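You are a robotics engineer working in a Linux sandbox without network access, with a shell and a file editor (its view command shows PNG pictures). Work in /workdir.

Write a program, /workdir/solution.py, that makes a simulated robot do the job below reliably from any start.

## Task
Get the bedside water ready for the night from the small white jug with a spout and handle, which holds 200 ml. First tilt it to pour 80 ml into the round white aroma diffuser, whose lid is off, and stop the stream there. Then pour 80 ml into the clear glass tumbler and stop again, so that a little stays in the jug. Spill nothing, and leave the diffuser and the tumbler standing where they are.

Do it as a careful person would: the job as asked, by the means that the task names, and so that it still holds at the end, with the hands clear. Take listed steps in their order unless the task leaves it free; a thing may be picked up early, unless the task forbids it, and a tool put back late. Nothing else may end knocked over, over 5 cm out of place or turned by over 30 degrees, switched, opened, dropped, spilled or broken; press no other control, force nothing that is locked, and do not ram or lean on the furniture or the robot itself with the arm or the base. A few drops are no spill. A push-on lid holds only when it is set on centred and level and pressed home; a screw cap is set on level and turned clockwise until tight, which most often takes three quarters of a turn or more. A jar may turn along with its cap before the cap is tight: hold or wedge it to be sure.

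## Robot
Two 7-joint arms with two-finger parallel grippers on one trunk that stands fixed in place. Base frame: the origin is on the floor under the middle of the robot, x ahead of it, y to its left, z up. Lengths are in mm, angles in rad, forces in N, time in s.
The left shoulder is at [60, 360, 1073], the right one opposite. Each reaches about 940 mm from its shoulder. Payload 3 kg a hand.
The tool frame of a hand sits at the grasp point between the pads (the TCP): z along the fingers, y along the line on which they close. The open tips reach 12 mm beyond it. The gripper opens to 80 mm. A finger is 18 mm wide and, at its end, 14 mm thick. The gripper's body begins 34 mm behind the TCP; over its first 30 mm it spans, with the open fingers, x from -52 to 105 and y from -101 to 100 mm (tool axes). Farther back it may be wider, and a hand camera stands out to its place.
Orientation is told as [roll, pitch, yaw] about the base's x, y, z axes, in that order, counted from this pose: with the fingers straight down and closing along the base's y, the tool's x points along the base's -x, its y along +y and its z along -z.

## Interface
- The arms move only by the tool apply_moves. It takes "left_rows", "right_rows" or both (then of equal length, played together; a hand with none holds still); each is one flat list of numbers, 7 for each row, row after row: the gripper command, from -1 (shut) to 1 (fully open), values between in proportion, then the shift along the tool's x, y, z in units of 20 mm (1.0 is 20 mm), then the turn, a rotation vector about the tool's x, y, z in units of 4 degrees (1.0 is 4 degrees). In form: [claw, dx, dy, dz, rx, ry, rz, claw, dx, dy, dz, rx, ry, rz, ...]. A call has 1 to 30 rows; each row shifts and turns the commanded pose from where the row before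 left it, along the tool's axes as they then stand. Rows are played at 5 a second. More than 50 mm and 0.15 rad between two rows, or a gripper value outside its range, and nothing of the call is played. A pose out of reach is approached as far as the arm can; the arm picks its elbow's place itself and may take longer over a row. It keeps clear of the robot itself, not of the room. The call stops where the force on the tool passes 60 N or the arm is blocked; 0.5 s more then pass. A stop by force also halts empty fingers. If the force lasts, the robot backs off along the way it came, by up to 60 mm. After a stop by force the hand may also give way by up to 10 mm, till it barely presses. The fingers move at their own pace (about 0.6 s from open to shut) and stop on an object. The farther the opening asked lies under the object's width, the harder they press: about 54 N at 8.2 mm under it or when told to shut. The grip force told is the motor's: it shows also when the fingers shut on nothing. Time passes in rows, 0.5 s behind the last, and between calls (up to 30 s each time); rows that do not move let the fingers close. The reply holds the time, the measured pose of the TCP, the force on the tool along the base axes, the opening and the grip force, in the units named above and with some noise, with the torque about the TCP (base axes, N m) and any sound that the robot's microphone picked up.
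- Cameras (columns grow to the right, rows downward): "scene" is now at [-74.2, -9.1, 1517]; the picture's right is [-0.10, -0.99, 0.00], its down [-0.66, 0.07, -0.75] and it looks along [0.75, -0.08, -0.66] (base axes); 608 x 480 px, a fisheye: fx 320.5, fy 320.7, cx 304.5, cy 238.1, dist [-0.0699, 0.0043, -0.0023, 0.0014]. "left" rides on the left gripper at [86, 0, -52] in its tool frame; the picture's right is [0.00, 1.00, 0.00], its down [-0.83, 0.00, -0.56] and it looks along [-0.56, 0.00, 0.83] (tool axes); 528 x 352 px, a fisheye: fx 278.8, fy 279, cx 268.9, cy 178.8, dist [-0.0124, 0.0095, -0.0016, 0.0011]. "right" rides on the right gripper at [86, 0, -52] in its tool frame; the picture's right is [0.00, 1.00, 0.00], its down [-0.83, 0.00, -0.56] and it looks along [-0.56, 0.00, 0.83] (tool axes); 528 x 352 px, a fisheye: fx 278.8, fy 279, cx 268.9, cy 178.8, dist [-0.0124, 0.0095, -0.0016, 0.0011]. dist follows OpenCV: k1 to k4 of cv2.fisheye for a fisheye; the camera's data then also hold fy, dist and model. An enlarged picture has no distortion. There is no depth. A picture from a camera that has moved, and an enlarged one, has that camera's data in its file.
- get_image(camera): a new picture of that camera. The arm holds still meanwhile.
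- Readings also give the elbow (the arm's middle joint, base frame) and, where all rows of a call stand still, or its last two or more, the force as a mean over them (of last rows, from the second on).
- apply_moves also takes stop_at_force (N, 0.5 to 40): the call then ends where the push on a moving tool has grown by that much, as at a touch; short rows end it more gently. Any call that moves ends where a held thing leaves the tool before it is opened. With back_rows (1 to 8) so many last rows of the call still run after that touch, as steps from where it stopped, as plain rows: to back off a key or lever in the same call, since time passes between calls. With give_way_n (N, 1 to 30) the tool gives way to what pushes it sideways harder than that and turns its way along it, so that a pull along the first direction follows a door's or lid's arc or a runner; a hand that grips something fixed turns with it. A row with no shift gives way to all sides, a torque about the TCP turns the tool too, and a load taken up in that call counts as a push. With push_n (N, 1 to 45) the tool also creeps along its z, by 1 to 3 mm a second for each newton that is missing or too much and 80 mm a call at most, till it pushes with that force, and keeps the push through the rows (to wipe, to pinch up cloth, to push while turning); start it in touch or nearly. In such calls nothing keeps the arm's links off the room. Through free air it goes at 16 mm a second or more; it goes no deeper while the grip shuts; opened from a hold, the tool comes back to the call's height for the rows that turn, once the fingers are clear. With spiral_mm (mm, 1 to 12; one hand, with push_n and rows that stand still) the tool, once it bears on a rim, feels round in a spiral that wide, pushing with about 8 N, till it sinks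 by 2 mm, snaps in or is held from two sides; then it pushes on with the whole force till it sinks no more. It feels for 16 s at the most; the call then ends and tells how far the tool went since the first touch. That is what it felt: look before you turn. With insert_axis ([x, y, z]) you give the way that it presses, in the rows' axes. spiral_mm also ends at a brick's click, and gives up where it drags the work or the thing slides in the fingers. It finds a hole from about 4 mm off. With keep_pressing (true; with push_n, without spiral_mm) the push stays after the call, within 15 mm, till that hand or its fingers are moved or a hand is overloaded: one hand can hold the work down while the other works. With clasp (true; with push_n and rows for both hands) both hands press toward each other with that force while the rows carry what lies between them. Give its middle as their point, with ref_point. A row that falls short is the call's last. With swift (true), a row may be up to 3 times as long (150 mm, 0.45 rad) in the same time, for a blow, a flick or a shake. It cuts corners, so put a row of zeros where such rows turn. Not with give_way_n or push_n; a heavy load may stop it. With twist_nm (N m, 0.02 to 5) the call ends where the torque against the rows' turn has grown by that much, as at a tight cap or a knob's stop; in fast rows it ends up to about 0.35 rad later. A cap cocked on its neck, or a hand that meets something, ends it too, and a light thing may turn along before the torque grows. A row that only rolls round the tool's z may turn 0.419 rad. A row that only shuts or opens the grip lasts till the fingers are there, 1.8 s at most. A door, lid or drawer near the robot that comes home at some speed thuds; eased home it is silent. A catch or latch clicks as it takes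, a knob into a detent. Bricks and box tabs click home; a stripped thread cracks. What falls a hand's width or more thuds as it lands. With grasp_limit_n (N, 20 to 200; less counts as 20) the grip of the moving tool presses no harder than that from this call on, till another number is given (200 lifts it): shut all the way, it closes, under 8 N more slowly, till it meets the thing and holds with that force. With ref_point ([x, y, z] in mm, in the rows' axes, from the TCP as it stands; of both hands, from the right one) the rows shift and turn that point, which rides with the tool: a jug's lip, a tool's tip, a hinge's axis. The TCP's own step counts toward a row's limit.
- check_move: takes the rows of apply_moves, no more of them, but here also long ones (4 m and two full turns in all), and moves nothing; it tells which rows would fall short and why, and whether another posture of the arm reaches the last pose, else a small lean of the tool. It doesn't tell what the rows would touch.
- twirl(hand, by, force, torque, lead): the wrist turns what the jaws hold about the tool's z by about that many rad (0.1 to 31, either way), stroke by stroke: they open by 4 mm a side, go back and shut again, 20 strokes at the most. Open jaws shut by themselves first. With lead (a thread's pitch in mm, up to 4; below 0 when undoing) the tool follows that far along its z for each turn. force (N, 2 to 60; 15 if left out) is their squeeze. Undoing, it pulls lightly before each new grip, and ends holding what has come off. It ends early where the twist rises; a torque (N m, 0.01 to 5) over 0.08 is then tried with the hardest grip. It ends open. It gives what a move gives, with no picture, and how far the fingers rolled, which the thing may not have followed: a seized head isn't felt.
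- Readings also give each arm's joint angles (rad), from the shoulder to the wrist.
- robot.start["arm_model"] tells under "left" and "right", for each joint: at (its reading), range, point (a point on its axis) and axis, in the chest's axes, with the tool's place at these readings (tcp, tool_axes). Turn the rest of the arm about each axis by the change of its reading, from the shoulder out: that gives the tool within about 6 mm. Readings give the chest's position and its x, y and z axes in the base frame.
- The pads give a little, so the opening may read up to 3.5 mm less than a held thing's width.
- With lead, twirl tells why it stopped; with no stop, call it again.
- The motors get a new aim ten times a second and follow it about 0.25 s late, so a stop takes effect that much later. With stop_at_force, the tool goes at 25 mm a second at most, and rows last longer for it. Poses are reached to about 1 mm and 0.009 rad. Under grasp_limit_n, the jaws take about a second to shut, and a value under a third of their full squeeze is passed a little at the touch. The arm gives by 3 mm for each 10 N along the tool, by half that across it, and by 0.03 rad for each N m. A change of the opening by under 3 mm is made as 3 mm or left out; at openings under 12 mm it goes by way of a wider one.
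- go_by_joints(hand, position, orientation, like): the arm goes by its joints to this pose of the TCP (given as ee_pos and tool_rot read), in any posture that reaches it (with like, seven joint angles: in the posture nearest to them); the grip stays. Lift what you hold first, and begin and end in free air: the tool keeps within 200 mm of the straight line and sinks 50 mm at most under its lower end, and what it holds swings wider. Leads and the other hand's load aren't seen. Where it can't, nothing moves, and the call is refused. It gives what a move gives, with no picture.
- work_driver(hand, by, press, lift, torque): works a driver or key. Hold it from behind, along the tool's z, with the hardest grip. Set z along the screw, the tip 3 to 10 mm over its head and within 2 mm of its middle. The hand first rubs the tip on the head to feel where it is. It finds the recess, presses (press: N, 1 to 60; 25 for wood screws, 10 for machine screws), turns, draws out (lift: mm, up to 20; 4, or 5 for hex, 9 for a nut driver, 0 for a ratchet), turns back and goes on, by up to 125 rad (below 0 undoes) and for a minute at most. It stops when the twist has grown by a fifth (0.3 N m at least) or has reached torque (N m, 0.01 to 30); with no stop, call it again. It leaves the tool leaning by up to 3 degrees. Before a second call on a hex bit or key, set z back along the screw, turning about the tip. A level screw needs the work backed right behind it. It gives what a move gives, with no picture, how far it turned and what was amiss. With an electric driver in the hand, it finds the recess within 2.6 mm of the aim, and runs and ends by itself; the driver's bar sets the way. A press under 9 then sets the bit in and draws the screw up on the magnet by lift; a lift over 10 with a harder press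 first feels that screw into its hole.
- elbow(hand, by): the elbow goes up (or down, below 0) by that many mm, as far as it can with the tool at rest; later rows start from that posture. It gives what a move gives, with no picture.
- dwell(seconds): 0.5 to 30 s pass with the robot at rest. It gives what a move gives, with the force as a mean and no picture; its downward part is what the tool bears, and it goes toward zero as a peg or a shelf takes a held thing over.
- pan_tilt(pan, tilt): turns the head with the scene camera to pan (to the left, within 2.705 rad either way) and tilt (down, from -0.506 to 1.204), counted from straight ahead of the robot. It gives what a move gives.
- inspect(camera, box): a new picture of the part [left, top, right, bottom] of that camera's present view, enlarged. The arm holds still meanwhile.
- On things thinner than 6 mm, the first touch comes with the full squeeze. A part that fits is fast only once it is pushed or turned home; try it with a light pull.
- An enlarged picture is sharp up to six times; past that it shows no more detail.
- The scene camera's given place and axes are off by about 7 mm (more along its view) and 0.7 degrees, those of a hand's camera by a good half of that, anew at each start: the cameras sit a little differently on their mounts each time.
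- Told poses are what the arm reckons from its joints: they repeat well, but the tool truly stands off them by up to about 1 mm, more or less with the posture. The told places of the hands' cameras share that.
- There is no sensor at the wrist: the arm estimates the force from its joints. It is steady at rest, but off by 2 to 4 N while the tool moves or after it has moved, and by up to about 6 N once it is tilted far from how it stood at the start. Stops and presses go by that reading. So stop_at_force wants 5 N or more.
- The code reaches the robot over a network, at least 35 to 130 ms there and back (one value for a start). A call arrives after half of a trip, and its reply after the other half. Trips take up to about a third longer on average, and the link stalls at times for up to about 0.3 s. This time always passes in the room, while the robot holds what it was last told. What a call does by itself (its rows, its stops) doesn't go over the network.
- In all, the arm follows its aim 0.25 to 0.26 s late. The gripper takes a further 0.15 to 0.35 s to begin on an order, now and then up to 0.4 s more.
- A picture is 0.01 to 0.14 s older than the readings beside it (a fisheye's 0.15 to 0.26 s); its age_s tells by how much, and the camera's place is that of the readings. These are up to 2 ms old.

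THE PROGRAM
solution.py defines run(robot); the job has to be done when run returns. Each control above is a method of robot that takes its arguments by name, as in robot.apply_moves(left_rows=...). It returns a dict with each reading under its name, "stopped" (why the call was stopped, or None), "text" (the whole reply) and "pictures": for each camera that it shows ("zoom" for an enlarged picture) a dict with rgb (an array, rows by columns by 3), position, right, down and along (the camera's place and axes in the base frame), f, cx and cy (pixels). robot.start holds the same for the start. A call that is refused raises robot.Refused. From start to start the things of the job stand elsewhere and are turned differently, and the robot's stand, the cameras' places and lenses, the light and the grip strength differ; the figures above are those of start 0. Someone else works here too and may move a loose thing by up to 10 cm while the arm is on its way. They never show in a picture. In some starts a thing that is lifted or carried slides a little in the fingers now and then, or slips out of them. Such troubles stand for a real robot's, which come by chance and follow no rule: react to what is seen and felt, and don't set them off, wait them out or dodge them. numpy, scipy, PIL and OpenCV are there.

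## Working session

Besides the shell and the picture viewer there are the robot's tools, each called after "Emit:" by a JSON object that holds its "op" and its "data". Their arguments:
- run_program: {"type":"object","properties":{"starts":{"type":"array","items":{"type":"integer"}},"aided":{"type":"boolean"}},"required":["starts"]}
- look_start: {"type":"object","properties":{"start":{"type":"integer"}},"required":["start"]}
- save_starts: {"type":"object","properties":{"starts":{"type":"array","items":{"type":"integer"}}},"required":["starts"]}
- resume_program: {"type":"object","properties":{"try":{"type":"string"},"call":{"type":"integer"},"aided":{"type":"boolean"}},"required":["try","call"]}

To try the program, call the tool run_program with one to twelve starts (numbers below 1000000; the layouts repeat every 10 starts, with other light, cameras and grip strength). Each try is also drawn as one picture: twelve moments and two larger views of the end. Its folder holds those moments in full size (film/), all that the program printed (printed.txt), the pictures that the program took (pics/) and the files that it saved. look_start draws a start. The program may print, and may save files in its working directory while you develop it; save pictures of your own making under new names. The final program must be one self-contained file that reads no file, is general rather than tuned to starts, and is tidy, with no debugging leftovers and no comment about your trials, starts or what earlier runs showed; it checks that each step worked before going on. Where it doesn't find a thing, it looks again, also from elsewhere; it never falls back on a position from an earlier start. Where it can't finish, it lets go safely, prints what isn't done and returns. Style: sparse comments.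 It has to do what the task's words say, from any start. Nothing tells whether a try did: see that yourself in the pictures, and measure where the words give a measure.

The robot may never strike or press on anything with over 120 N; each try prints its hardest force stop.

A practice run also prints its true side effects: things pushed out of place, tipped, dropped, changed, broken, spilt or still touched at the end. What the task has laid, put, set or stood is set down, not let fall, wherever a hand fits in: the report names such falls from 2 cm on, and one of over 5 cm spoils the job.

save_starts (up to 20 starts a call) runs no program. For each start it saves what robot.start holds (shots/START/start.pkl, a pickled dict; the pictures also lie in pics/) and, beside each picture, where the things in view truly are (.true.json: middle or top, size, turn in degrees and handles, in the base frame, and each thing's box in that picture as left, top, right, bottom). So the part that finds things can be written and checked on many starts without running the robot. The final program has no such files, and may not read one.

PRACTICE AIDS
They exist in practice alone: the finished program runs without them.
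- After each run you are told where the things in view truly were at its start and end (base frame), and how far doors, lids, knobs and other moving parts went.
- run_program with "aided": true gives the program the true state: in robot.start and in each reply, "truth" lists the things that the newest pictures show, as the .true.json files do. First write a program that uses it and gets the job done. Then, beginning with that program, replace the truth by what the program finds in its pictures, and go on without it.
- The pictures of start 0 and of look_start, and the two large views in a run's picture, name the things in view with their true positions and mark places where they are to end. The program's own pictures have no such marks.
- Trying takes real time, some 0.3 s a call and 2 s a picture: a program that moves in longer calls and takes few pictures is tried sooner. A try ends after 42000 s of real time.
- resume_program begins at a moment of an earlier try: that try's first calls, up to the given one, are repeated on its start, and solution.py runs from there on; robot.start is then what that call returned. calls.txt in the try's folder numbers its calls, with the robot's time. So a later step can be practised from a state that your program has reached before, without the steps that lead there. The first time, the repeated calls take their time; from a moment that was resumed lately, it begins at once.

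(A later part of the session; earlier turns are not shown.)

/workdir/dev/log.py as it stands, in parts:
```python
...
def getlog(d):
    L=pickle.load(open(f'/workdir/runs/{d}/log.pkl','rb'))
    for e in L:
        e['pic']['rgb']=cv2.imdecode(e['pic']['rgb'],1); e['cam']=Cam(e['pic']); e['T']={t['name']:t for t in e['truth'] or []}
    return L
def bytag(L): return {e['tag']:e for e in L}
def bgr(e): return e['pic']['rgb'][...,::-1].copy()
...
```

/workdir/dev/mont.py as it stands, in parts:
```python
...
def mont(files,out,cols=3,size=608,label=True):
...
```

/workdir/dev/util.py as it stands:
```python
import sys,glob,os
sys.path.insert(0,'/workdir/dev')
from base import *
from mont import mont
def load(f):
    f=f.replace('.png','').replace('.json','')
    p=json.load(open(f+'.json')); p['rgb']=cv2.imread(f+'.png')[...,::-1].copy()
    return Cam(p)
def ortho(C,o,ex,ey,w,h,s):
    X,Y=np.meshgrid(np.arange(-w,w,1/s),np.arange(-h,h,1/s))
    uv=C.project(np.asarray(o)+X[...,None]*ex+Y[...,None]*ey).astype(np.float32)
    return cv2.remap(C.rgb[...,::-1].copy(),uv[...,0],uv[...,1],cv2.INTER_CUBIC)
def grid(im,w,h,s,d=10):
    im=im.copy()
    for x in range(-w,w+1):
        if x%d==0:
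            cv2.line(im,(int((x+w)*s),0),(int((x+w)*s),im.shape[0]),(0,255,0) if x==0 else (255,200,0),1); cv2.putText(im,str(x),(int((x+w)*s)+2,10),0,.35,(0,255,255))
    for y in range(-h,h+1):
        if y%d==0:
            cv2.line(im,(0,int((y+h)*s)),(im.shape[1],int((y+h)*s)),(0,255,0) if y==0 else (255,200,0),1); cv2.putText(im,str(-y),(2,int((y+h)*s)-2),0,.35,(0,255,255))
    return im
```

Emit:
{"op": "run_program", "data": {"starts": [20,21,22,23,24,25,26,27,28,29], "aided": true}}

```text
start 20: the program ran to its end; ended at 90 s after 110 calls; force stops 0; side effects: none; picture: runs/014_start20/film.png
truly, at the start (base frame, mm): milk jug middle [459.0, -158.0, 550.0], turned 40.0 degrees; aroma diffuser middle [634.0, -213.0, 576.0], turned -140.0 degrees; tumbler middle [390.0, -72.0, 546.0], turned 136.0 degrees; fan head middle [614.0, -18.0, 722.0], turned to -0.0 degrees (shut 0.0, open 25.0); fan rotor middle [626.0, -32.0, 722.0], turned to -0.0 degrees (shut 0.0, open 360.0); desk fan plug middle [642.0, 169.0, 590.0], turned -50.0 degrees; parcel scale tare button middle [596.0, -302.0, 524.0], slid to -0.0 (shut 0.0, open 3.0); desk fan middle [563.0, 25.0, 589.0], turned 40.0 degrees; fan off button middle [508.0, 45.0, 523.0], slid to -0.0 (shut 0.0, open 3.0); desk fan cord middle [604.0, 147.0, 517.0]; fan high button middle [514.0, -2.0, 523.0], slid to -0.0 (shut 0.0, open 3.0); parcel scale middle [615.0, -226.0, 516.0], turned -126.0 degrees
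truly, at the end (base frame, mm): milk jug middle [419.0, -206.0, 550.0], turned 175.0 degrees; aroma diffuser middle [634.0, -213.0, 576.0], turned -140.0 degrees; tumbler middle [390.0, -72.0, 546.0], turned 136.0 degrees; parcel scale tare button middle [596.0, -302.0, 524.0], slid to -0.0 (shut 0.0, open 3.0); aroma diffuser power button middle [601.0, -157.0, 576.0], slid to -0.0 (shut 0.0, open 3.0); parcel scale middle [615.0, -226.0, 516.0], turned -126.0 degrees; fan rotor middle [626.0, -32.0, 722.0], turned to -0.0 degrees (shut 0.0, open 360.0); fan head middle [614.0, -18.0, 722.0], turned to -0.0 degrees (shut 0.0, open 25.0); fan high button middle [514.0, -2.0, 523.0], slid to -0.0 (shut 0.0, open 3.0); top bedside drawer middle [509.0, -181.0, 383.0], slid to 41.3 (shut 0.0, open 292.0); fan off button middle [508.0, 45.0, 523.0], slid to -0.0 (shut 0.0, open 3.0)
truly, parts that move: fan head turns from 0 (shut) to 25 (open) degrees: -0 at the start, -0 to -0 on the way, -0 at the end; fan rotor turns from 0 (shut) to 360 (open) degrees: -0 at the start, -0 to -0 on the way, -0 at the end; parcel scale tare button slides from 0 (shut) to 3 (open) mm: -0 at the start, -0 to -0 on the way, -0 at the end; fan off button slides from 0 (shut) to 3 (open) mm: -0 at the start, -0 to -0 on the way, -0 at the end; fan high button slides from 0 (shut) to 3 (open) mm: -0 at the start, -0 to -0 on the way, -0 at the end; aroma diffuser power button slides from 0 (shut) to 3 (open) mm: -0 at the start, -0 to -0 on the way, -0 at the end; top bedside drawer slides from 0 (shut) to 292 (open) mm: 41.3 at the start, 41.3 to 41.3 on the way, 41.3 at the end; fan low button slides from 0 (shut) to 3 (open) mm: -0 at the start, -0 to -0 on the way, -0 at the end
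grip 61.0 47.6
grip 80.1 0.2
grip 9.5 47.8
P20 43.3 d -1.4 [68.  3. 51.] 9.5
Pend 77.0 d -1.3 [68.  2. 52.] 9.4
S5 82.8 tilt 0 c [-25.  42.   3.] gap 9.4
F [-2.2, 0.4, 2.1]
grip 26.4 0.1

start 21: the program ran to its end; ended at 79 s after 89 calls; force stops 0; side effects: none; picture: runs/014_start21/film.png
truly, at the start (base frame, mm): milk jug middle [428.0, 13.0, 550.0], turned -136.0 degrees; aroma diffuser middle [619.0, -37.0, 576.0], turned -134.0 degrees; tumbler middle [317.0, 66.0, 546.0], turned -58.0 degrees; fan head middle [576.0, 154.0, 722.0], turned to -0.0 degrees (shut 0.0, open 25.0); fan rotor middle [589.0, 142.0, 722.0], turned to -0.0 degrees (shut 0.0, open 360.0); desk fan plug middle [581.0, 344.0, 590.0], turned -44.0 degrees; desk fan middle [519.0, 191.0, 589.0], turned 46.0 degrees; fan off button middle [462.0, 204.0, 523.0], slid to -0.0 (shut 0.0, open 3.0); desk fan cord middle [545.0, 317.0, 516.0]; fan high button middle [474.0, 158.0, 523.0], slid to -0.0 (shut 0.0, open 3.0); parcel scale tare button middle [592.0, -129.0, 524.0], slid to -0.0 (shut 0.0, open 3.0); parcel scale middle [601.0, -52.0, 515.0], turned -120.0 degrees
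truly, at the end (base frame, mm): milk jug middle [406.0, -55.0, 550.0], turned -179.0 degrees; aroma diffuser middle [619.0, -37.0, 576.0], turned -134.0 degrees; tumbler middle [317.0, 66.0, 546.0], turned -58.0 degrees; parcel scale tare button middle [592.0, -129.0, 524.0], slid to -0.0 (shut 0.0, open 3.0); aroma diffuser power button middle [579.0, 15.0, 576.0], slid to -0.0 (shut 0.0, open 3.0); parcel scale middle [601.0, -52.0, 515.0], turned -120.0 degrees; fan rotor middle [589.0, 142.0, 722.0], turned to -0.0 degrees (shut 0.0, open 360.0); fan head middle [576.0, 154.0, 722.0], turned to -0.0 degrees (shut 0.0, open 25.0); fan high button middle [474.0, 158.0, 523.0], slid to -0.0 (shut 0.0, open 3.0); top bedside drawer middle [519.0, 10.0, 383.0], slid to 0.0 (shut 0.0, open 292.0); fan off button middle [462.0, 204.0, 523.0], slid to -0.0 (shut 0.0, open 3.0)
truly, parts that move: fan head turns from 0 (shut) to 25 (open) degrees: -0 at the start, -0 to -0 on the way, -0 at the end; fan rotor turns from 0 (shut) to 360 (open) degrees: -0 at the start, -0 to -0 on the way, -0 at the end; fan off button slides from 0 (shut) to 3 (open) mm: -0 at the start, -0 to -0 on the way, -0 at the end; fan high button slides from 0 (shut) to 3 (open) mm: -0 at the start, -0 to -0 on the way, -0 at the end; parcel scale tare button slides from 0 (shut) to 3 (open) mm: -0 at the start, -0 to -0 on the way, -0 at the end; aroma diffuser power button slides from 0 (shut) to 3 (open) mm: -0 at the start, -0 to -0 on the way, -0 at the end; top bedside drawer slides from 0 (shut) to 292 (open) mm: 0 at the start, 0 to 0 on the way, 0 at the end; fan low button slides from 0 (shut) to 3 (open) mm: -0 at the start, -0 to -0 on the way, -0 at the end
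grip 60.9 40.7
grip 79.9 0.1
grip 9.7 40.8
P20 41.5 d -1.5 [68.  3. 52.] 9.5
Pend 54.4 d -1.4 [68.  3. 53.] 9.5
T40 57.5 d 0.2 [68.  3. 53.] 9.5
Tend 67.1 d 0.9 [67.  3. 52.] 9.4
S5 72.0 tilt 1 c [-24.  42.   3.] gap 9.4
F [0.9, 1.3, 1.4]
grip 26.4 0.0

start 22: the program ran to its end; ended at 82 s after 89 calls; force stops 0; side effects: none; picture: runs/014_start22/film.png
truly, at the start (base frame, mm): milk jug middle [437.0, -14.0, 554.0], turned 41.0 degrees; aroma diffuser middle [614.0, -64.0, 580.0], turned -139.0 degrees; tumbler middle [346.0, 59.0, 550.0], turned -73.0 degrees; fan head middle [589.0, 130.0, 726.0], turned to -0.0 degrees (shut 0.0, open 25.0); fan rotor middle [601.0, 116.0, 726.0], turned to -0.0 degrees (shut 0.0, open 360.0); desk fan plug middle [612.0, 318.0, 594.0], turned -49.0 degrees; desk fan middle [536.0, 172.0, 592.0], turned 41.0 degrees; parcel scale tare button middle [578.0, -154.0, 528.0], slid to -0.0 (shut 0.0, open 3.0); desk fan cord middle [574.0, 295.0, 520.0]; fan off button middle [481.0, 190.0, 527.0], slid to -0.0 (shut 0.0, open 3.0); fan low button middle [483.0, 165.0, 527.0], slid to -0.0 (shut 0.0, open 3.0); fan high button middle [488.0, 144.0, 527.0], slid to -0.0 (shut 0.0, open 3.0); aroma diffuser power button middle [579.0, -10.0, 580.0], slid to -0.0 (shut 0.0, open 3.0); diffuser lid middle [676.0, 141.0, 524.0], turned -139.0 degrees; plush cushion middle [808.0, -694.0, 800.0]; parcel scale middle [595.0, -78.0, 519.0], turned -125.0 degrees
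truly, at the end (base frame, mm): milk jug middle [399.0, -62.0, 554.0], turned 176.0 degrees; aroma diffuser middle [614.0, -64.0, 580.0], turned -139.0 degrees; tumbler middle [346.0, 59.0, 550.0], turned -73.0 degrees; parcel scale tare button middle [578.0, -154.0, 528.0], slid to -0.0 (shut 0.0, open 3.0); aroma diffuser power button middle [579.0, -10.0, 580.0], slid to -0.0 (shut 0.0, open 3.0); parcel scale middle [595.0, -78.0, 519.0], turned -125.0 degrees; fan rotor middle [601.0, 116.0, 726.0], turned to -0.0 degrees (shut 0.0, open 360.0); fan head middle [589.0, 130.0, 726.0], turned to -0.0 degrees (shut 0.0, open 25.0); top bedside drawer middle [481.0, -42.0, 387.0], slid to 50.1 (shut 0.0, open 292.0); coin middle [437.0, -68.0, 357.0], turned -32.0 degrees; fan low button middle [483.0, 165.0, 527.0], slid to -0.0 (shut 0.0, open 3.0); fan off button middle [481.0, 190.0, 527.0], slid to -0.0 (shut 0.0, open 3.0)
truly, parts that move: fan head turns from 0 (shut) to 25 (open) degrees: -0 at the start, -0 to -0 on the way, -0 at the end; fan rotor turns from 0 (shut) to 360 (open) degrees: -0 at the start, -0 to -0 on the way, -0 at the end; parcel scale tare button slides from 0 (shut) to 3 (open) mm: -0 at the start, -0 to -0 on the way, -0 at the end; fan off button slides from 0 (shut) to 3 (open) mm: -0 at the start, -0 to -0 on the way, -0 at the end; fan low button slides from 0 (shut) to 3 (open) mm: -0 at the start, -0 to -0 on the way, -0 at the end; fan high button slides from 0 (shut) to 3 (open) mm: -0 at the start, -0 to -0 on the way, -0 at the end; aroma diffuser power button slides from 0 (shut) to 3 (open) mm: -0 at the start, -0 to -0 on the way, -0 at the end; top bedside drawer slides from 0 (shut) to 292 (open) mm: 50.1 at the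 start, 50.1 to 50.1 on the way, 50.1 at the end
grip 60.8 62.6
grip 80.0 0.1
grip 9.8 62.8
P20 46.3 d -0.9 [69.  1. 52.] 9.8
Pend 58.3 d -1.1 [69.  1. 51.] 9.4
T40 61.3 d 0.2 [69.  1. 51.] 9.4
Tend 70.2 d -0.5 [69.  1. 51.] 9.4
S5 75.1 tilt 0 c [-25.  42.   2.] gap 9.4
F [0.6, 2.0, -3.3]
grip 26.1 0.0

start 23: the program ran to its end; ended at 89 s after 110 calls; force stops 0; side effects: none; picture: runs/014_start23/film.png
truly, at the start (base frame, mm): milk jug middle [477.0, -36.0, 549.0], turned 41.0 degrees; aroma diffuser middle [654.0, -86.0, 575.0], turned -139.0 degrees; tumbler middle [402.0, 70.0, 545.0], turned -81.0 degrees; fan head middle [629.0, 108.0, 721.0], turned to -0.0 degrees (shut 0.0, open 25.0); fan rotor middle [641.0, 94.0, 721.0], turned to -0.0 degrees (shut 0.0, open 360.0); desk fan plug middle [652.0, 296.0, 590.0], turned -49.0 degrees; fan off button middle [520.0, 168.0, 523.0], slid to -0.0 (shut 0.0, open 3.0); desk fan middle [576.0, 150.0, 588.0], turned 41.0 degrees; fan high button middle [528.0, 122.0, 523.0], slid to -0.0 (shut 0.0, open 3.0); desk fan cord middle [614.0, 273.0, 516.0]; parcel scale tare button middle [618.0, -176.0, 524.0], slid to -0.0 (shut 0.0, open 3.0); diffuser lid middle [715.0, 119.0, 519.0], turned -139.0 degrees; parcel scale middle [634.0, -100.0, 515.0], turned -125.0 degrees
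truly, at the end (base frame, mm): milk jug middle [436.0, -86.0, 549.0], turned 177.0 degrees; aroma diffuser middle [654.0, -86.0, 575.0], turned -139.0 degrees; tumbler middle [402.0, 70.0, 545.0], turned -81.0 degrees; parcel scale tare button middle [618.0, -176.0, 524.0], slid to -0.0 (shut 0.0, open 3.0); aroma diffuser power button middle [619.0, -31.0, 575.0], slid to -0.0 (shut 0.0, open 3.0); parcel scale middle [634.0, -100.0, 515.0], turned -125.0 degrees; fan rotor middle [641.0, 94.0, 721.0], turned to -0.0 degrees (shut 0.0, open 360.0); fan head middle [629.0, 108.0, 721.0], turned to -0.0 degrees (shut 0.0, open 25.0); fan high button middle [528.0, 122.0, 523.0], slid to -0.0 (shut 0.0, open 3.0); top bedside drawer middle [558.0, -31.0, 382.0], slid to 0.0 (shut 0.0, open 292.0); fan off button middle [520.0, 168.0, 523.0], slid to -0.0 (shut 0.0, open 3.0)
truly, parts that move: fan head turns from 0 (shut) to 25 (open) degrees: -0 at the start, -0 to -0 on the way, -0 at the end; fan rotor turns from 0 (shut) to 360 (open) degrees: -0 at the start, -0 to -0 on the way, -0 at the end; fan off button slides from 0 (shut) to 3 (open) mm: -0 at the start, -0 to -0 on the way, -0 at the end; fan high button slides from 0 (shut) to 3 (open) mm: -0 at the start, -0 to -0 on the way, -0 at the end; parcel scale tare button slides from 0 (shut) to 3 (open) mm: -0 at the start, -0 to -0 on the way, -0 at the end; aroma diffuser power button slides from 0 (shut) to 3 (open) mm: -0 at the start, -0 to -0 on the way, -0 at the end; top bedside drawer slides from 0 (shut) to 292 (open) mm: 0 at the start, 0 to 0 on the way, 0 at the end; fan low button slides from 0 (shut) to 3 (open) mm: -0 at the start, -0 to -0 on the way, -0 at the end
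grip 61.0 42.4
grip 79.9 0.0
grip 9.4 42.5
P20 43.6 d -0.5 [68.  3. 52.] 9.2
Pend 77.0 d -0.1 [68.  3. 52.] 9.0
S5 82.9 tilt 0 c [-25.  40.   2.] gap 9.0
F [-1.3, -0.1, -4.5]
grip 26.2 0.1

start 24: the program ran to its end; ended at 73 s after 89 calls; force stops 0; side effects: none; picture: runs/014_start24/film.png
truly, at the start (base frame, mm): milk jug middle [452.0, -38.0, 551.0], turned -125.0 degrees; aroma diffuser middle [638.0, -62.0, 577.0], turned -134.0 degrees; tumbler middle [347.0, 34.0, 547.0], turned 46.0 degrees; fan head middle [597.0, 129.0, 723.0], turned to -0.0 degrees (shut 0.0, open 25.0); fan rotor middle [610.0, 116.0, 723.0], turned to -0.0 degrees (shut 0.0, open 360.0); desk fan plug middle [604.0, 319.0, 592.0], turned -44.0 degrees; desk fan middle [541.0, 167.0, 590.0], turned 46.0 degrees; desk fan cord middle [568.0, 293.0, 518.0]; fan off button middle [484.0, 180.0, 524.0], slid to -0.0 (shut 0.0, open 3.0); fan low button middle [488.0, 155.0, 524.0], slid to -0.0 (shut 0.0, open 3.0); fan high button middle [495.0, 134.0, 524.0], slid to -0.0 (shut 0.0, open 3.0); aroma diffuser power button middle [599.0, -10.0, 577.0], slid to -0.0 (shut 0.0, open 3.0); diffuser lid middle [682.0, 148.0, 521.0], turned -134.0 degrees; parcel scale tare button middle [610.0, -155.0, 525.0], slid to -0.0 (shut 0.0, open 3.0)
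truly, at the end (base frame, mm): milk jug middle [423.0, -79.0, 551.0], turned -179.0 degrees; aroma diffuser middle [638.0, -62.0, 577.0], turned -134.0 degrees; tumbler middle [347.0, 34.0, 547.0], turned 46.0 degrees; parcel scale tare button middle [610.0, -155.0, 525.0], slid to -0.0 (shut 0.0, open 3.0); aroma diffuser power button middle [599.0, -10.0, 577.0], slid to -0.0 (shut 0.0, open 3.0); parcel scale middle [620.0, -77.0, 517.0], turned -120.0 degrees; fan rotor middle [610.0, 116.0, 723.0], turned to -0.0 degrees (shut 0.0, open 360.0); fan head middle [597.0, 129.0, 723.0], turned to -0.0 degrees (shut 0.0, open 25.0); fan low button middle [488.0, 155.0, 524.0], slid to -0.0 (shut 0.0, open 3.0); top bedside drawer middle [539.0, -15.0, 384.0], slid to 0.0 (shut 0.0, open 292.0); fan off button middle [484.0, 180.0, 524.0], slid to -0.0 (shut 0.0, open 3.0)
truly, parts that move: fan head turns from 0 (shut) to 25 (open) degrees: -0 at the start, -0 to -0 on the way, -0 at the end; fan rotor turns from 0 (shut) to 360 (open) degrees: -0 at the start, -0 to -0 on the way, -0 at the end; fan off button slides from 0 (shut) to 3 (open) mm: -0 at the start, -0 to -0 on the way, -0 at the end; fan low button slides from 0 (shut) to 3 (open) mm: -0 at the start, -0 to -0 on the way, -0 at the end; fan high button slides from 0 (shut) to 3 (open) mm: -0 at the start, -0 to -0 on the way, -0 at the end; aroma diffuser power button slides from 0 (shut) to 3 (open) mm: -0 at the start, -0 to -0 on the way, -0 at the end; parcel scale tare button slides from 0 (shut) to 3 (open) mm: -0 at the start, -0 to -0 on the way, -0 at the end; top bedside drawer slides from 0 (shut) to 292 (open) mm: 0 at the start, 0 to 0 on the way, 0 at the end
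grip 60.8 57.8
grip 79.9 0.0
grip 9.5 57.5
P20 38.8 d -1.3 [67.  4. 53.] 9.5
Pend 50.1 d -0.2 [67.  4. 53.] 9.2
T40 53.0 d -0.5 [67.  4. 53.] 9.2
Tend 61.7 d 0.0 [67.  4. 53.] 9.2
S5 66.5 tilt 0 c [-24.  41.   3.] gap 9.2
F [0.3, 0.7, 0.6]
grip 26.2 0.0

start 25: the program ran to its end; ended at 77 s after 89 calls; force stops 0; side effects: none; picture: runs/014_start25/film.png
truly, at the start (base frame, mm): milk jug middle [453.0, -109.0, 542.0], turned -121.0 degrees; aroma diffuser middle [642.0, -158.0, 568.0], turned -140.0 degrees; tumbler middle [421.0, 2.0, 538.0], turned -140.0 degrees; fan head middle [622.0, 37.0, 714.0], turned to -0.0 degrees (shut 0.0, open 25.0); fan rotor middle [634.0, 23.0, 714.0], turned to -0.0 degrees (shut 0.0, open 360.0); desk fan plug middle [650.0, 225.0, 582.0], turned -50.0 degrees; parcel scale tare button middle [605.0, -246.0, 516.0], slid to -0.0 (shut 0.0, open 3.0); desk fan middle [570.0, 81.0, 581.0], turned 40.0 degrees; fan off button middle [515.0, 100.0, 515.0], slid to -0.0 (shut 0.0, open 3.0); fan high button middle [521.0, 53.0, 515.0], slid to -0.0 (shut 0.0, open 3.0); desk fan cord middle [611.0, 203.0, 509.0]; diffuser lid middle [709.0, 47.0, 512.0], turned -140.0 degrees; parcel scale middle [623.0, -171.0, 508.0], turned -126.0 degrees
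truly, at the end (base frame, mm): milk jug middle [429.0, -178.0, 542.0], turned -177.0 degrees; aroma diffuser middle [642.0, -158.0, 568.0], turned -140.0 degrees; tumbler middle [421.0, 2.0, 538.0], turned -140.0 degrees; parcel scale tare button middle [605.0, -246.0, 516.0], slid to -0.0 (shut 0.0, open 3.0); aroma diffuser power button middle [609.0, -102.0, 568.0], slid to -0.0 (shut 0.0, open 3.0); parcel scale middle [623.0, -171.0, 508.0], turned -126.0 degrees; fan rotor middle [634.0, 23.0, 714.0], turned to -0.0 degrees (shut 0.0, open 360.0); fan head middle [622.0, 37.0, 714.0], turned to -0.0 degrees (shut 0.0, open 25.0); fan high button middle [521.0, 53.0, 515.0], slid to -0.0 (shut 0.0, open 3.0); top bedside drawer middle [522.0, -122.0, 375.0], slid to 34.6 (shut 0.0, open 292.0)
truly, parts that move: fan head turns from 0 (shut) to 25 (open) degrees: -0 at the start, -0 to -0 on the way, -0 at the end; fan rotor turns from 0 (shut) to 360 (open) degrees: -0 at the start, -0 to -0 on the way, -0 at the end; parcel scale tare button slides from 0 (shut) to 3 (open) mm: -0 at the start, -0 to -0 on the way, -0 at the end; fan off button slides from 0 (shut) to 3 (open) mm: -0 at the start, -0 to -0 on the way, -0 at the end; fan high button slides from 0 (shut) to 3 (open) mm: -0 at the start, -0 to -0 on the way, -0 at the end; aroma diffuser power button slides from 0 (shut) to 3 (open) mm: -0 at the start, -0 to -0 on the way, -0 at the end; top bedside drawer slides from 0 (shut) to 292 (open) mm: 34.6 at the start, 34.6 to 34.6 on the way, 34.6 at the end; fan low button slides from 0 (shut) to 3 (open) mm: -0 at the start, -0 to -0 on the way, -0 at the end
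grip 60.8 32.5
grip 80.0 0.0
grip 9.6 31.8
P20 40.6 d 7.3 [64.  5. 46.] 8.5
Pend 52.7 d -0.3 [64.  5. 46.] 8.5
T40 55.8 d -1.6 [65.  5. 47.] 8.2
Tend 64.7 d -0.4 [65.  5. 47.] 8.1
S5 69.4 tilt 2 c [-24.  39.   4.] gap 8.1
F [-0.8, 1.3, 4.5]
grip 25.9 0.0

start 26: the program ran to its end; ended at 81 s after 89 calls; force stops 0; side effects: none; picture: runs/014_start26/film.png
truly, at the start (base frame, mm): milk jug middle [482.0, -26.0, 553.0], turned 44.0 degrees; aroma diffuser middle [662.0, -66.0, 579.0], turned -136.0 degrees; tumbler middle [419.0, 58.0, 549.0], turned 137.0 degrees; fan head middle [626.0, 126.0, 725.0], turned to -0.0 degrees (shut 0.0, open 25.0); fan rotor middle [639.0, 113.0, 725.0], turned to -0.0 degrees (shut 0.0, open 360.0); desk fan plug middle [638.0, 315.0, 593.0], turned -46.0 degrees; desk fan middle [571.0, 165.0, 592.0], turned 44.0 degrees; fan off button middle [514.0, 180.0, 526.0], slid to -0.0 (shut 0.0, open 3.0); fan high button middle [524.0, 134.0, 526.0], slid to -0.0 (shut 0.0, open 3.0); desk fan cord middle [602.0, 291.0, 519.0]; diffuser lid middle [712.0, 143.0, 523.0], turned -136.0 degrees; parcel scale tare button middle [631.0, -158.0, 527.0], slid to -0.0 (shut 0.0, open 3.0)
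truly, at the end (base frame, mm): milk jug middle [446.0, -75.0, 553.0], turned 179.0 degrees; aroma diffuser middle [662.0, -66.0, 579.0], turned -136.0 degrees; tumbler middle [419.0, 58.0, 549.0], turned 137.0 degrees; parcel scale tare button middle [631.0, -158.0, 527.0], slid to -0.0 (shut 0.0, open 3.0); aroma diffuser power button middle [624.0, -13.0, 579.0], slid to -0.0 (shut 0.0, open 3.0); parcel scale middle [643.0, -81.0, 518.0], turned -122.0 degrees; fan rotor middle [639.0, 113.0, 725.0], turned to -0.0 degrees (shut 0.0, open 360.0); fan head middle [626.0, 126.0, 725.0], turned to -0.0 degrees (shut 0.0, open 25.0); top bedside drawer middle [529.0, -49.0, 386.0], slid to 47.7 (shut 0.0, open 292.0); coin middle [487.0, -78.0, 356.0], turned -28.0 degrees
truly, parts that move: fan head turns from 0 (shut) to 25 (open) degrees: -0 at the start, -0 to -0 on the way, -0 at the end; fan rotor turns from 0 (shut) to 360 (open) degrees: -0 at the start, -0 to -0 on the way, -0 at the end; fan off button slides from 0 (shut) to 3 (open) mm: -0 at the start, -0 to -0 on the way, -0 at the end; fan high button slides from 0 (shut) to 3 (open) mm: -0 at the start, -0 to -0 on the way, -0 at the end; parcel scale tare button slides from 0 (shut) to 3 (open) mm: -0 at the start, -0 to -0 on the way, -0 at the end; aroma diffuser power button slides from 0 (shut) to 3 (open) mm: -0 at the start, -0 to -0 on the way, -0 at the end; top bedside drawer slides from 0 (shut) to 292 (open) mm: 47.7 at the start, 47.7 to 47.7 on the way, 47.7 at the end; middle bedside drawer slides from 0 (shut) to 292 (open) mm: 0 at the start, 0 to 0 on the way, 0 at the end
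grip 61.0 45.4
grip 79.9 0.1
grip 9.6 46.3
P20 45.3 d -1.6 [68.  4. 52.] 9.6
Pend 56.7 d -0.3 [68.  4. 52.] 9.2
T40 59.6 d -0.7 [69.  3. 52.] 9.2
Tend 68.5 d -0.4 [69.  3. 52.] 9.2
S5 73.0 tilt 0 c [-25.  42.   3.] gap 9.2
F [1.0, -3.2, 5.5]
grip 26.3 0.2

start 27: the program ran to its end; ended at 82 s after 89 calls; force stops 0; side effects: none; picture: runs/014_start27/film.png
truly, at the start (base frame, mm): milk jug middle [483.0, -121.0, 542.0], turned 45.0 degrees; aroma diffuser middle [663.0, -160.0, 568.0], turned -135.0 degrees; tumbler middle [438.0, -8.0, 538.0], turned 129.0 degrees; fan head middle [625.0, 32.0, 714.0], turned to -0.0 degrees (shut 0.0, open 25.0); fan rotor middle [638.0, 19.0, 714.0], turned to -0.0 degrees (shut 0.0, open 360.0); desk fan plug middle [635.0, 222.0, 583.0], turned -45.0 degrees; parcel scale tare button middle [633.0, -252.0, 516.0], slid to -0.0 (shut 0.0, open 3.0); fan off button middle [513.0, 85.0, 515.0], slid to -0.0 (shut 0.0, open 3.0); desk fan middle [569.0, 71.0, 581.0], turned 45.0 degrees; fan low button middle [516.0, 60.0, 515.0], slid to -0.0 (shut 0.0, open 3.0); parcel scale middle [645.0, -174.0, 508.0], turned -121.0 degrees; fan high button middle [523.0, 39.0, 515.0], slid to -0.0 (shut 0.0, open 3.0); desk fan cord middle [599.0, 196.0, 509.0]
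truly, at the end (base frame, mm): milk jug middle [447.0, -174.0, 542.0], turned 169.0 degrees; aroma diffuser middle [663.0, -160.0, 568.0], turned -135.0 degrees; tumbler middle [438.0, -8.0, 538.0], turned 129.0 degrees; parcel scale tare button middle [633.0, -252.0, 516.0], slid to -0.0 (shut 0.0, open 3.0); aroma diffuser power button middle [625.0, -107.0, 568.0], slid to -0.0 (shut 0.0, open 3.0); parcel scale middle [645.0, -174.0, 508.0], turned -121.0 degrees; fan rotor middle [638.0, 19.0, 714.0], turned to -0.0 degrees (shut 0.0, open 360.0); fan head middle [625.0, 32.0, 714.0], turned to -0.0 degrees (shut 0.0, open 25.0); top bedside drawer middle [541.0, -134.0, 375.0], slid to 33.0 (shut 0.0, open 292.0); fan off button middle [513.0, 85.0, 515.0], slid to -0.0 (shut 0.0, open 3.0)
truly, parts that move: fan head turns from 0 (shut) to 25 (open) degrees: -0 at the start, -0 to -0 on the way, -0 at the end; fan rotor turns from 0 (shut) to 360 (open) degrees: -0 at the start, -0 to -0 on the way, -0 at the end; parcel scale tare button slides from 0 (shut) to 3 (open) mm: -0 at the start, -0 to -0 on the way, -0 at the end; fan off button slides from 0 (shut) to 3 (open) mm: -0 at the start, -0 to -0 on the way, -0 at the end; fan low button slides from 0 (shut) to 3 (open) mm: -0 at the start, -0 to -0 on the way, -0 at the end; fan high button slides from 0 (shut) to 3 (open) mm: -0 at the start, -0 to -0 on the way, -0 at the end; aroma diffuser power button slides from 0 (shut) to 3 (open) mm: -0 at the start, -0 to -0 on the way, -0 at the end; top bedside drawer slides from 0 (shut) to 292 (open) mm: 33 at the start, 33 to 33 on the way, 33 at the end
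grip 60.8 38.9
grip 79.8 0.1
grip 9.5 39.1
P20 45.7 d -1.4 [68.  3. 53.] 9.5
Pend 57.9 d 4.1 [66.  4. 49.] 8.7
T40 60.9 d -0.1 [66.  4. 49.] 8.7
Tend 70.0 d 2.5 [65.  6. 48.] 8.2
S5 74.8 tilt 4 c [-25.  38.   5.] gap 8.2
F [-2.8, 0.5, 3.2]
grip 26.3 0.1

start 28: the program ran to its end; ended at 92 s after 110 calls; force stops 0; side effects: none; picture: runs/014_start28/film.png
truly, at the start (base frame, mm): milk jug middle [470.0, 28.0, 542.0], turned 52.0 degrees; aroma diffuser middle [653.0, 11.0, 568.0], turned -128.0 degrees; tumbler middle [384.0, 110.0, 538.0], turned -5.0 degrees; fan head middle [592.0, 198.0, 714.0], turned to -0.0 degrees (shut 0.0, open 25.0); fan rotor middle [607.0, 186.0, 714.0], turned to -0.0 degrees (shut 0.0, open 360.0); desk fan plug middle [580.0, 387.0, 582.0], turned -38.0 degrees; parcel scale tare button middle [634.0, -83.0, 516.0], slid to -0.0 (shut 0.0, open 3.0); aroma diffuser power button middle [609.0, 59.0, 568.0], slid to -0.0 (shut 0.0, open 3.0); parcel scale middle [637.0, -5.0, 507.0], turned -114.0 degrees; desk fan middle [533.0, 229.0, 580.0], turned 52.0 degrees; fan off button middle [475.0, 237.0, 515.0], slid to -0.0 (shut 0.0, open 3.0); desk fan cord middle [547.0, 357.0, 508.0]; fan low button middle [481.0, 213.0, 515.0], slid to -0.0 (shut 0.0, open 3.0); fan high button middle [491.0, 192.0, 515.0], slid to -0.0 (shut 0.0, open 3.0); jar candle middle [781.0, 55.0, 539.0], turned -128.0 degrees; diffuser lid middle [676.0, 225.0, 512.0], turned -128.0 degrees
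truly, at the end (base frame, mm): milk jug middle [441.0, -30.0, 542.0], turned -173.0 degrees; aroma diffuser middle [653.0, 11.0, 568.0], turned -128.0 degrees; tumbler middle [384.0, 110.0, 538.0], turned -5.0 degrees; parcel scale tare button middle [634.0, -83.0, 516.0], slid to -0.0 (shut 0.0, open 3.0); aroma diffuser power button middle [609.0, 59.0, 568.0], slid to -0.0 (shut 0.0, open 3.0); parcel scale middle [637.0, -5.0, 507.0], turned -114.0 degrees; fan rotor middle [607.0, 186.0, 714.0], turned to -0.0 degrees (shut 0.0, open 360.0); fan head middle [592.0, 198.0, 714.0], turned to -0.0 degrees (shut 0.0, open 25.0); fan high button middle [491.0, 192.0, 515.0], slid to -0.0 (shut 0.0, open 3.0); top bedside drawer middle [516.0, 6.0, 374.0], slid to 53.4 (shut 0.0, open 292.0); coin middle [478.0, -27.0, 345.0], turned -21.0 degrees; coin middle [446.0, -4.0, 345.0], turned -104.0 degrees; fan off button middle [475.0, 237.0, 515.0], slid to -0.0 (shut 0.0, open 3.0)
truly, parts that move: fan head turns from 0 (shut) to 25 (open) degrees: -0 at the start, -0 to -0 on the way, -0 at the end; fan rotor turns from 0 (shut) to 360 (open) degrees: -0 at the start, -0 to -0 on the way, -0 at the end; parcel scale tare button slides from 0 (shut) to 3 (open) mm: -0 at the start, -0 to -0 on the way, -0 at the end; aroma diffuser power button slides from 0 (shut) to 3 (open) mm: -0 at the start, -0 to -0 on the way, -0 at the end; fan off button slides from 0 (shut) to 3 (open) mm: -0 at the start, -0 to -0 on the way, -0 at the end; fan low button slides from 0 (shut) to 3 (open) mm: -0 at the start, -0 to -0 on the way, -0 at the end; fan high button slides from 0 (shut) to 3 (open) mm: -0 at the start, -0 to -0 on the way, -0 at the end; top bedside drawer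 slides from 0 (shut) to 292 (open) mm: 53.4 at the start, 53.4 to 53.4 on the way, 53.4 at the end
grip 60.9 22.2
grip 79.9 0.1
grip 10.2 21.9
P20 44.5 d 0.6 [68.  3. 52.] 10.2
Pend 79.0 d -3.1 [69.  3. 53.] 9.5
S5 84.9 tilt 1 c [-25.  42.   3.] gap 9.5
F [0.8, 0.5, -1.9]
grip 25.5 0.2

start 29: the program ran to its end; ended at 82 s after 89 calls; force stops 0; side effects: none; picture: runs/014_start29/film.png
truly, at the start (base frame, mm): milk jug middle [459.0, -29.0, 551.0], turned 50.0 degrees; aroma diffuser middle [641.0, -53.0, 577.0], turned -130.0 degrees; tumbler middle [356.0, 23.0, 547.0], turned -70.0 degrees; fan head middle [587.0, 136.0, 723.0], turned to -0.0 degrees (shut 0.0, open 25.0); fan rotor middle [601.0, 124.0, 723.0], turned to -0.0 degrees (shut 0.0, open 360.0); desk fan plug middle [582.0, 325.0, 591.0], turned -40.0 degrees; desk fan middle [529.0, 169.0, 589.0], turned 50.0 degrees; fan high button middle [485.0, 134.0, 524.0], slid to -0.0 (shut 0.0, open 3.0); fan off button middle [471.0, 179.0, 524.0], slid to -0.0 (shut 0.0, open 3.0)
truly, at the end (base frame, mm): milk jug middle [428.0, -90.0, 551.0], turned 179.0 degrees; aroma diffuser middle [641.0, -53.0, 577.0], turned -130.0 degrees; tumbler middle [356.0, 23.0, 547.0], turned -70.0 degrees; parcel scale tare button middle [619.0, -147.0, 525.0], slid to -0.0 (shut 0.0, open 3.0); aroma diffuser power button middle [599.0, -4.0, 577.0], slid to -0.0 (shut 0.0, open 3.0); parcel scale middle [624.0, -69.0, 516.0], turned -116.0 degrees; fan rotor middle [601.0, 124.0, 723.0], turned to -0.0 degrees (shut 0.0, open 360.0); fan head middle [587.0, 136.0, 723.0], turned to -0.0 degrees (shut 0.0, open 25.0); fan high button middle [485.0, 134.0, 524.0],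 slid to -0.0 (shut 0.0, open 3.0); top bedside drawer middle [539.0, -12.0, 384.0], slid to 0.0 (shut 0.0, open 292.0); fan off button middle [471.0, 179.0, 524.0], slid to -0.0 (shut 0.0, open 3.0)
truly, parts that move: fan head turns from 0 (shut) to 25 (open) degrees: -0 at the start, -0 to -0 on the way, -0 at the end; fan rotor turns from 0 (shut) to 360 (open) degrees: -0 at the start, -0 to -0 on the way, -0 at the end; fan high button slides from 0 (shut) to 3 (open) mm: -0 at the start, -0 to -0 on the way, -0 at the end; fan off button slides from 0 (shut) to 3 (open) mm: -0 at the start, -0 to -0 on the way, -0 at the end; aroma diffuser power button slides from 0 (shut) to 3 (open) mm: -0 at the start, -0 to -0 on the way, -0 at the end; parcel scale tare button slides from 0 (shut) to 3 (open) mm: -0 at the start, -0 to -0 on the way, -0 at the end; top bedside drawer slides from 0 (shut) to 292 (open) mm: 0 at the start, 0 to 0 on the way, 0 at the end; middle bedside drawer slides from 0 (shut) to 292 (open) mm: 0 at the start, 0 to 0 on the way, 0 at the end
grip 60.9 49.8
grip 79.9 0.1
grip 9.2 50.1
P20 45.0 d 5.6 [66.  8. 46.] 8.4
Pend 57.4 d -0.1 [66.  8. 46.] 8.4
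T40 60.4 d 0.1 [66.  8. 46.] 8.4
Tend 69.4 d 0.4 [66.  8. 46.] 8.1
S5 74.2 tilt 6 c [-25.  39.   5.] gap 8.1
F [1.9, 0.3, 4.1]
grip 25.7 0.1
```

```bash
cd /workdir/dev && du -sh ../runs/014*/log.pkl && python3 -c "
from log import *
L=getlog('014_start22'); B=bytag(L)
print([e['tag'] for e in L])
mont([bgr(B[t+':scene:zoom']) for t in ['P20','P54a','P61a','T40','T72a','T80b']],'/workdir/pics/m1.png',3,560)
mont([bgr(B[t]) for t in ['P20:right','P61:right','T40:right','T80:right','S75:right','S0:right','S0:right:zoom','end:scene:zoom','end2:scene:zoom']],'/workdir/pics/m2.png',3,528)
"
```

```text
29M	../runs/014_start20/log.pkl
22M	../runs/014_start21/log.pkl
20M	../runs/014_start22/log.pkl
27M	../runs/014_start23/log.pkl
19M	../runs/014_start24/log.pkl
23M	../runs/014_start25/log.pkl
20M	../runs/014_start26/log.pkl
20M	../runs/014_start27/log.pkl
27M	../runs/014_start28/log.pkl
20M	../runs/014_start29/log.pkl
['park:scene', 'table:scene:zoom', 'front:scene:zoom', 'diff:scene:zoom', 'B:right', 'B:right:zoom', 'A:right', 'A:right:zoom', 'D:right', 'neck:right', 'neck2:right', 'E:right', 'E2:right', 'F:right', 'F2:right', 'G0:right', 'G1:right', 'G2:right', 'P20:right', 'P20:scene:zoom', 'P54a:scene:zoom', 'P54b:scene:zoom', 'P54c:scene:zoom', 'P54:right', 'P57a:scene:zoom', 'P57b:scene:zoom', 'P57:right', 'P59a:scene:zoom', 'P59b:scene:zoom', 'P59:right', 'P61a:scene:zoom', 'P61b:scene:zoom', 'P61:right', 'Pend:scene:zoom', 'Pend:right', 'T40:right', 'T40:scene:zoom', 'T72a:scene:zoom', 'T72b:scene:zoom', 'T72:right', 'T80a:scene:zoom', 'T80b:scene:zoom', 'T80:right', 'Tend:scene:zoom', 'Tend:right', 'S75:right', 'S5:right', 'S0:right', 'S0:right:zoom', 'S1:right', 'S2:right', 'end:scene:zoom', 'end2:scene:zoom']
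```

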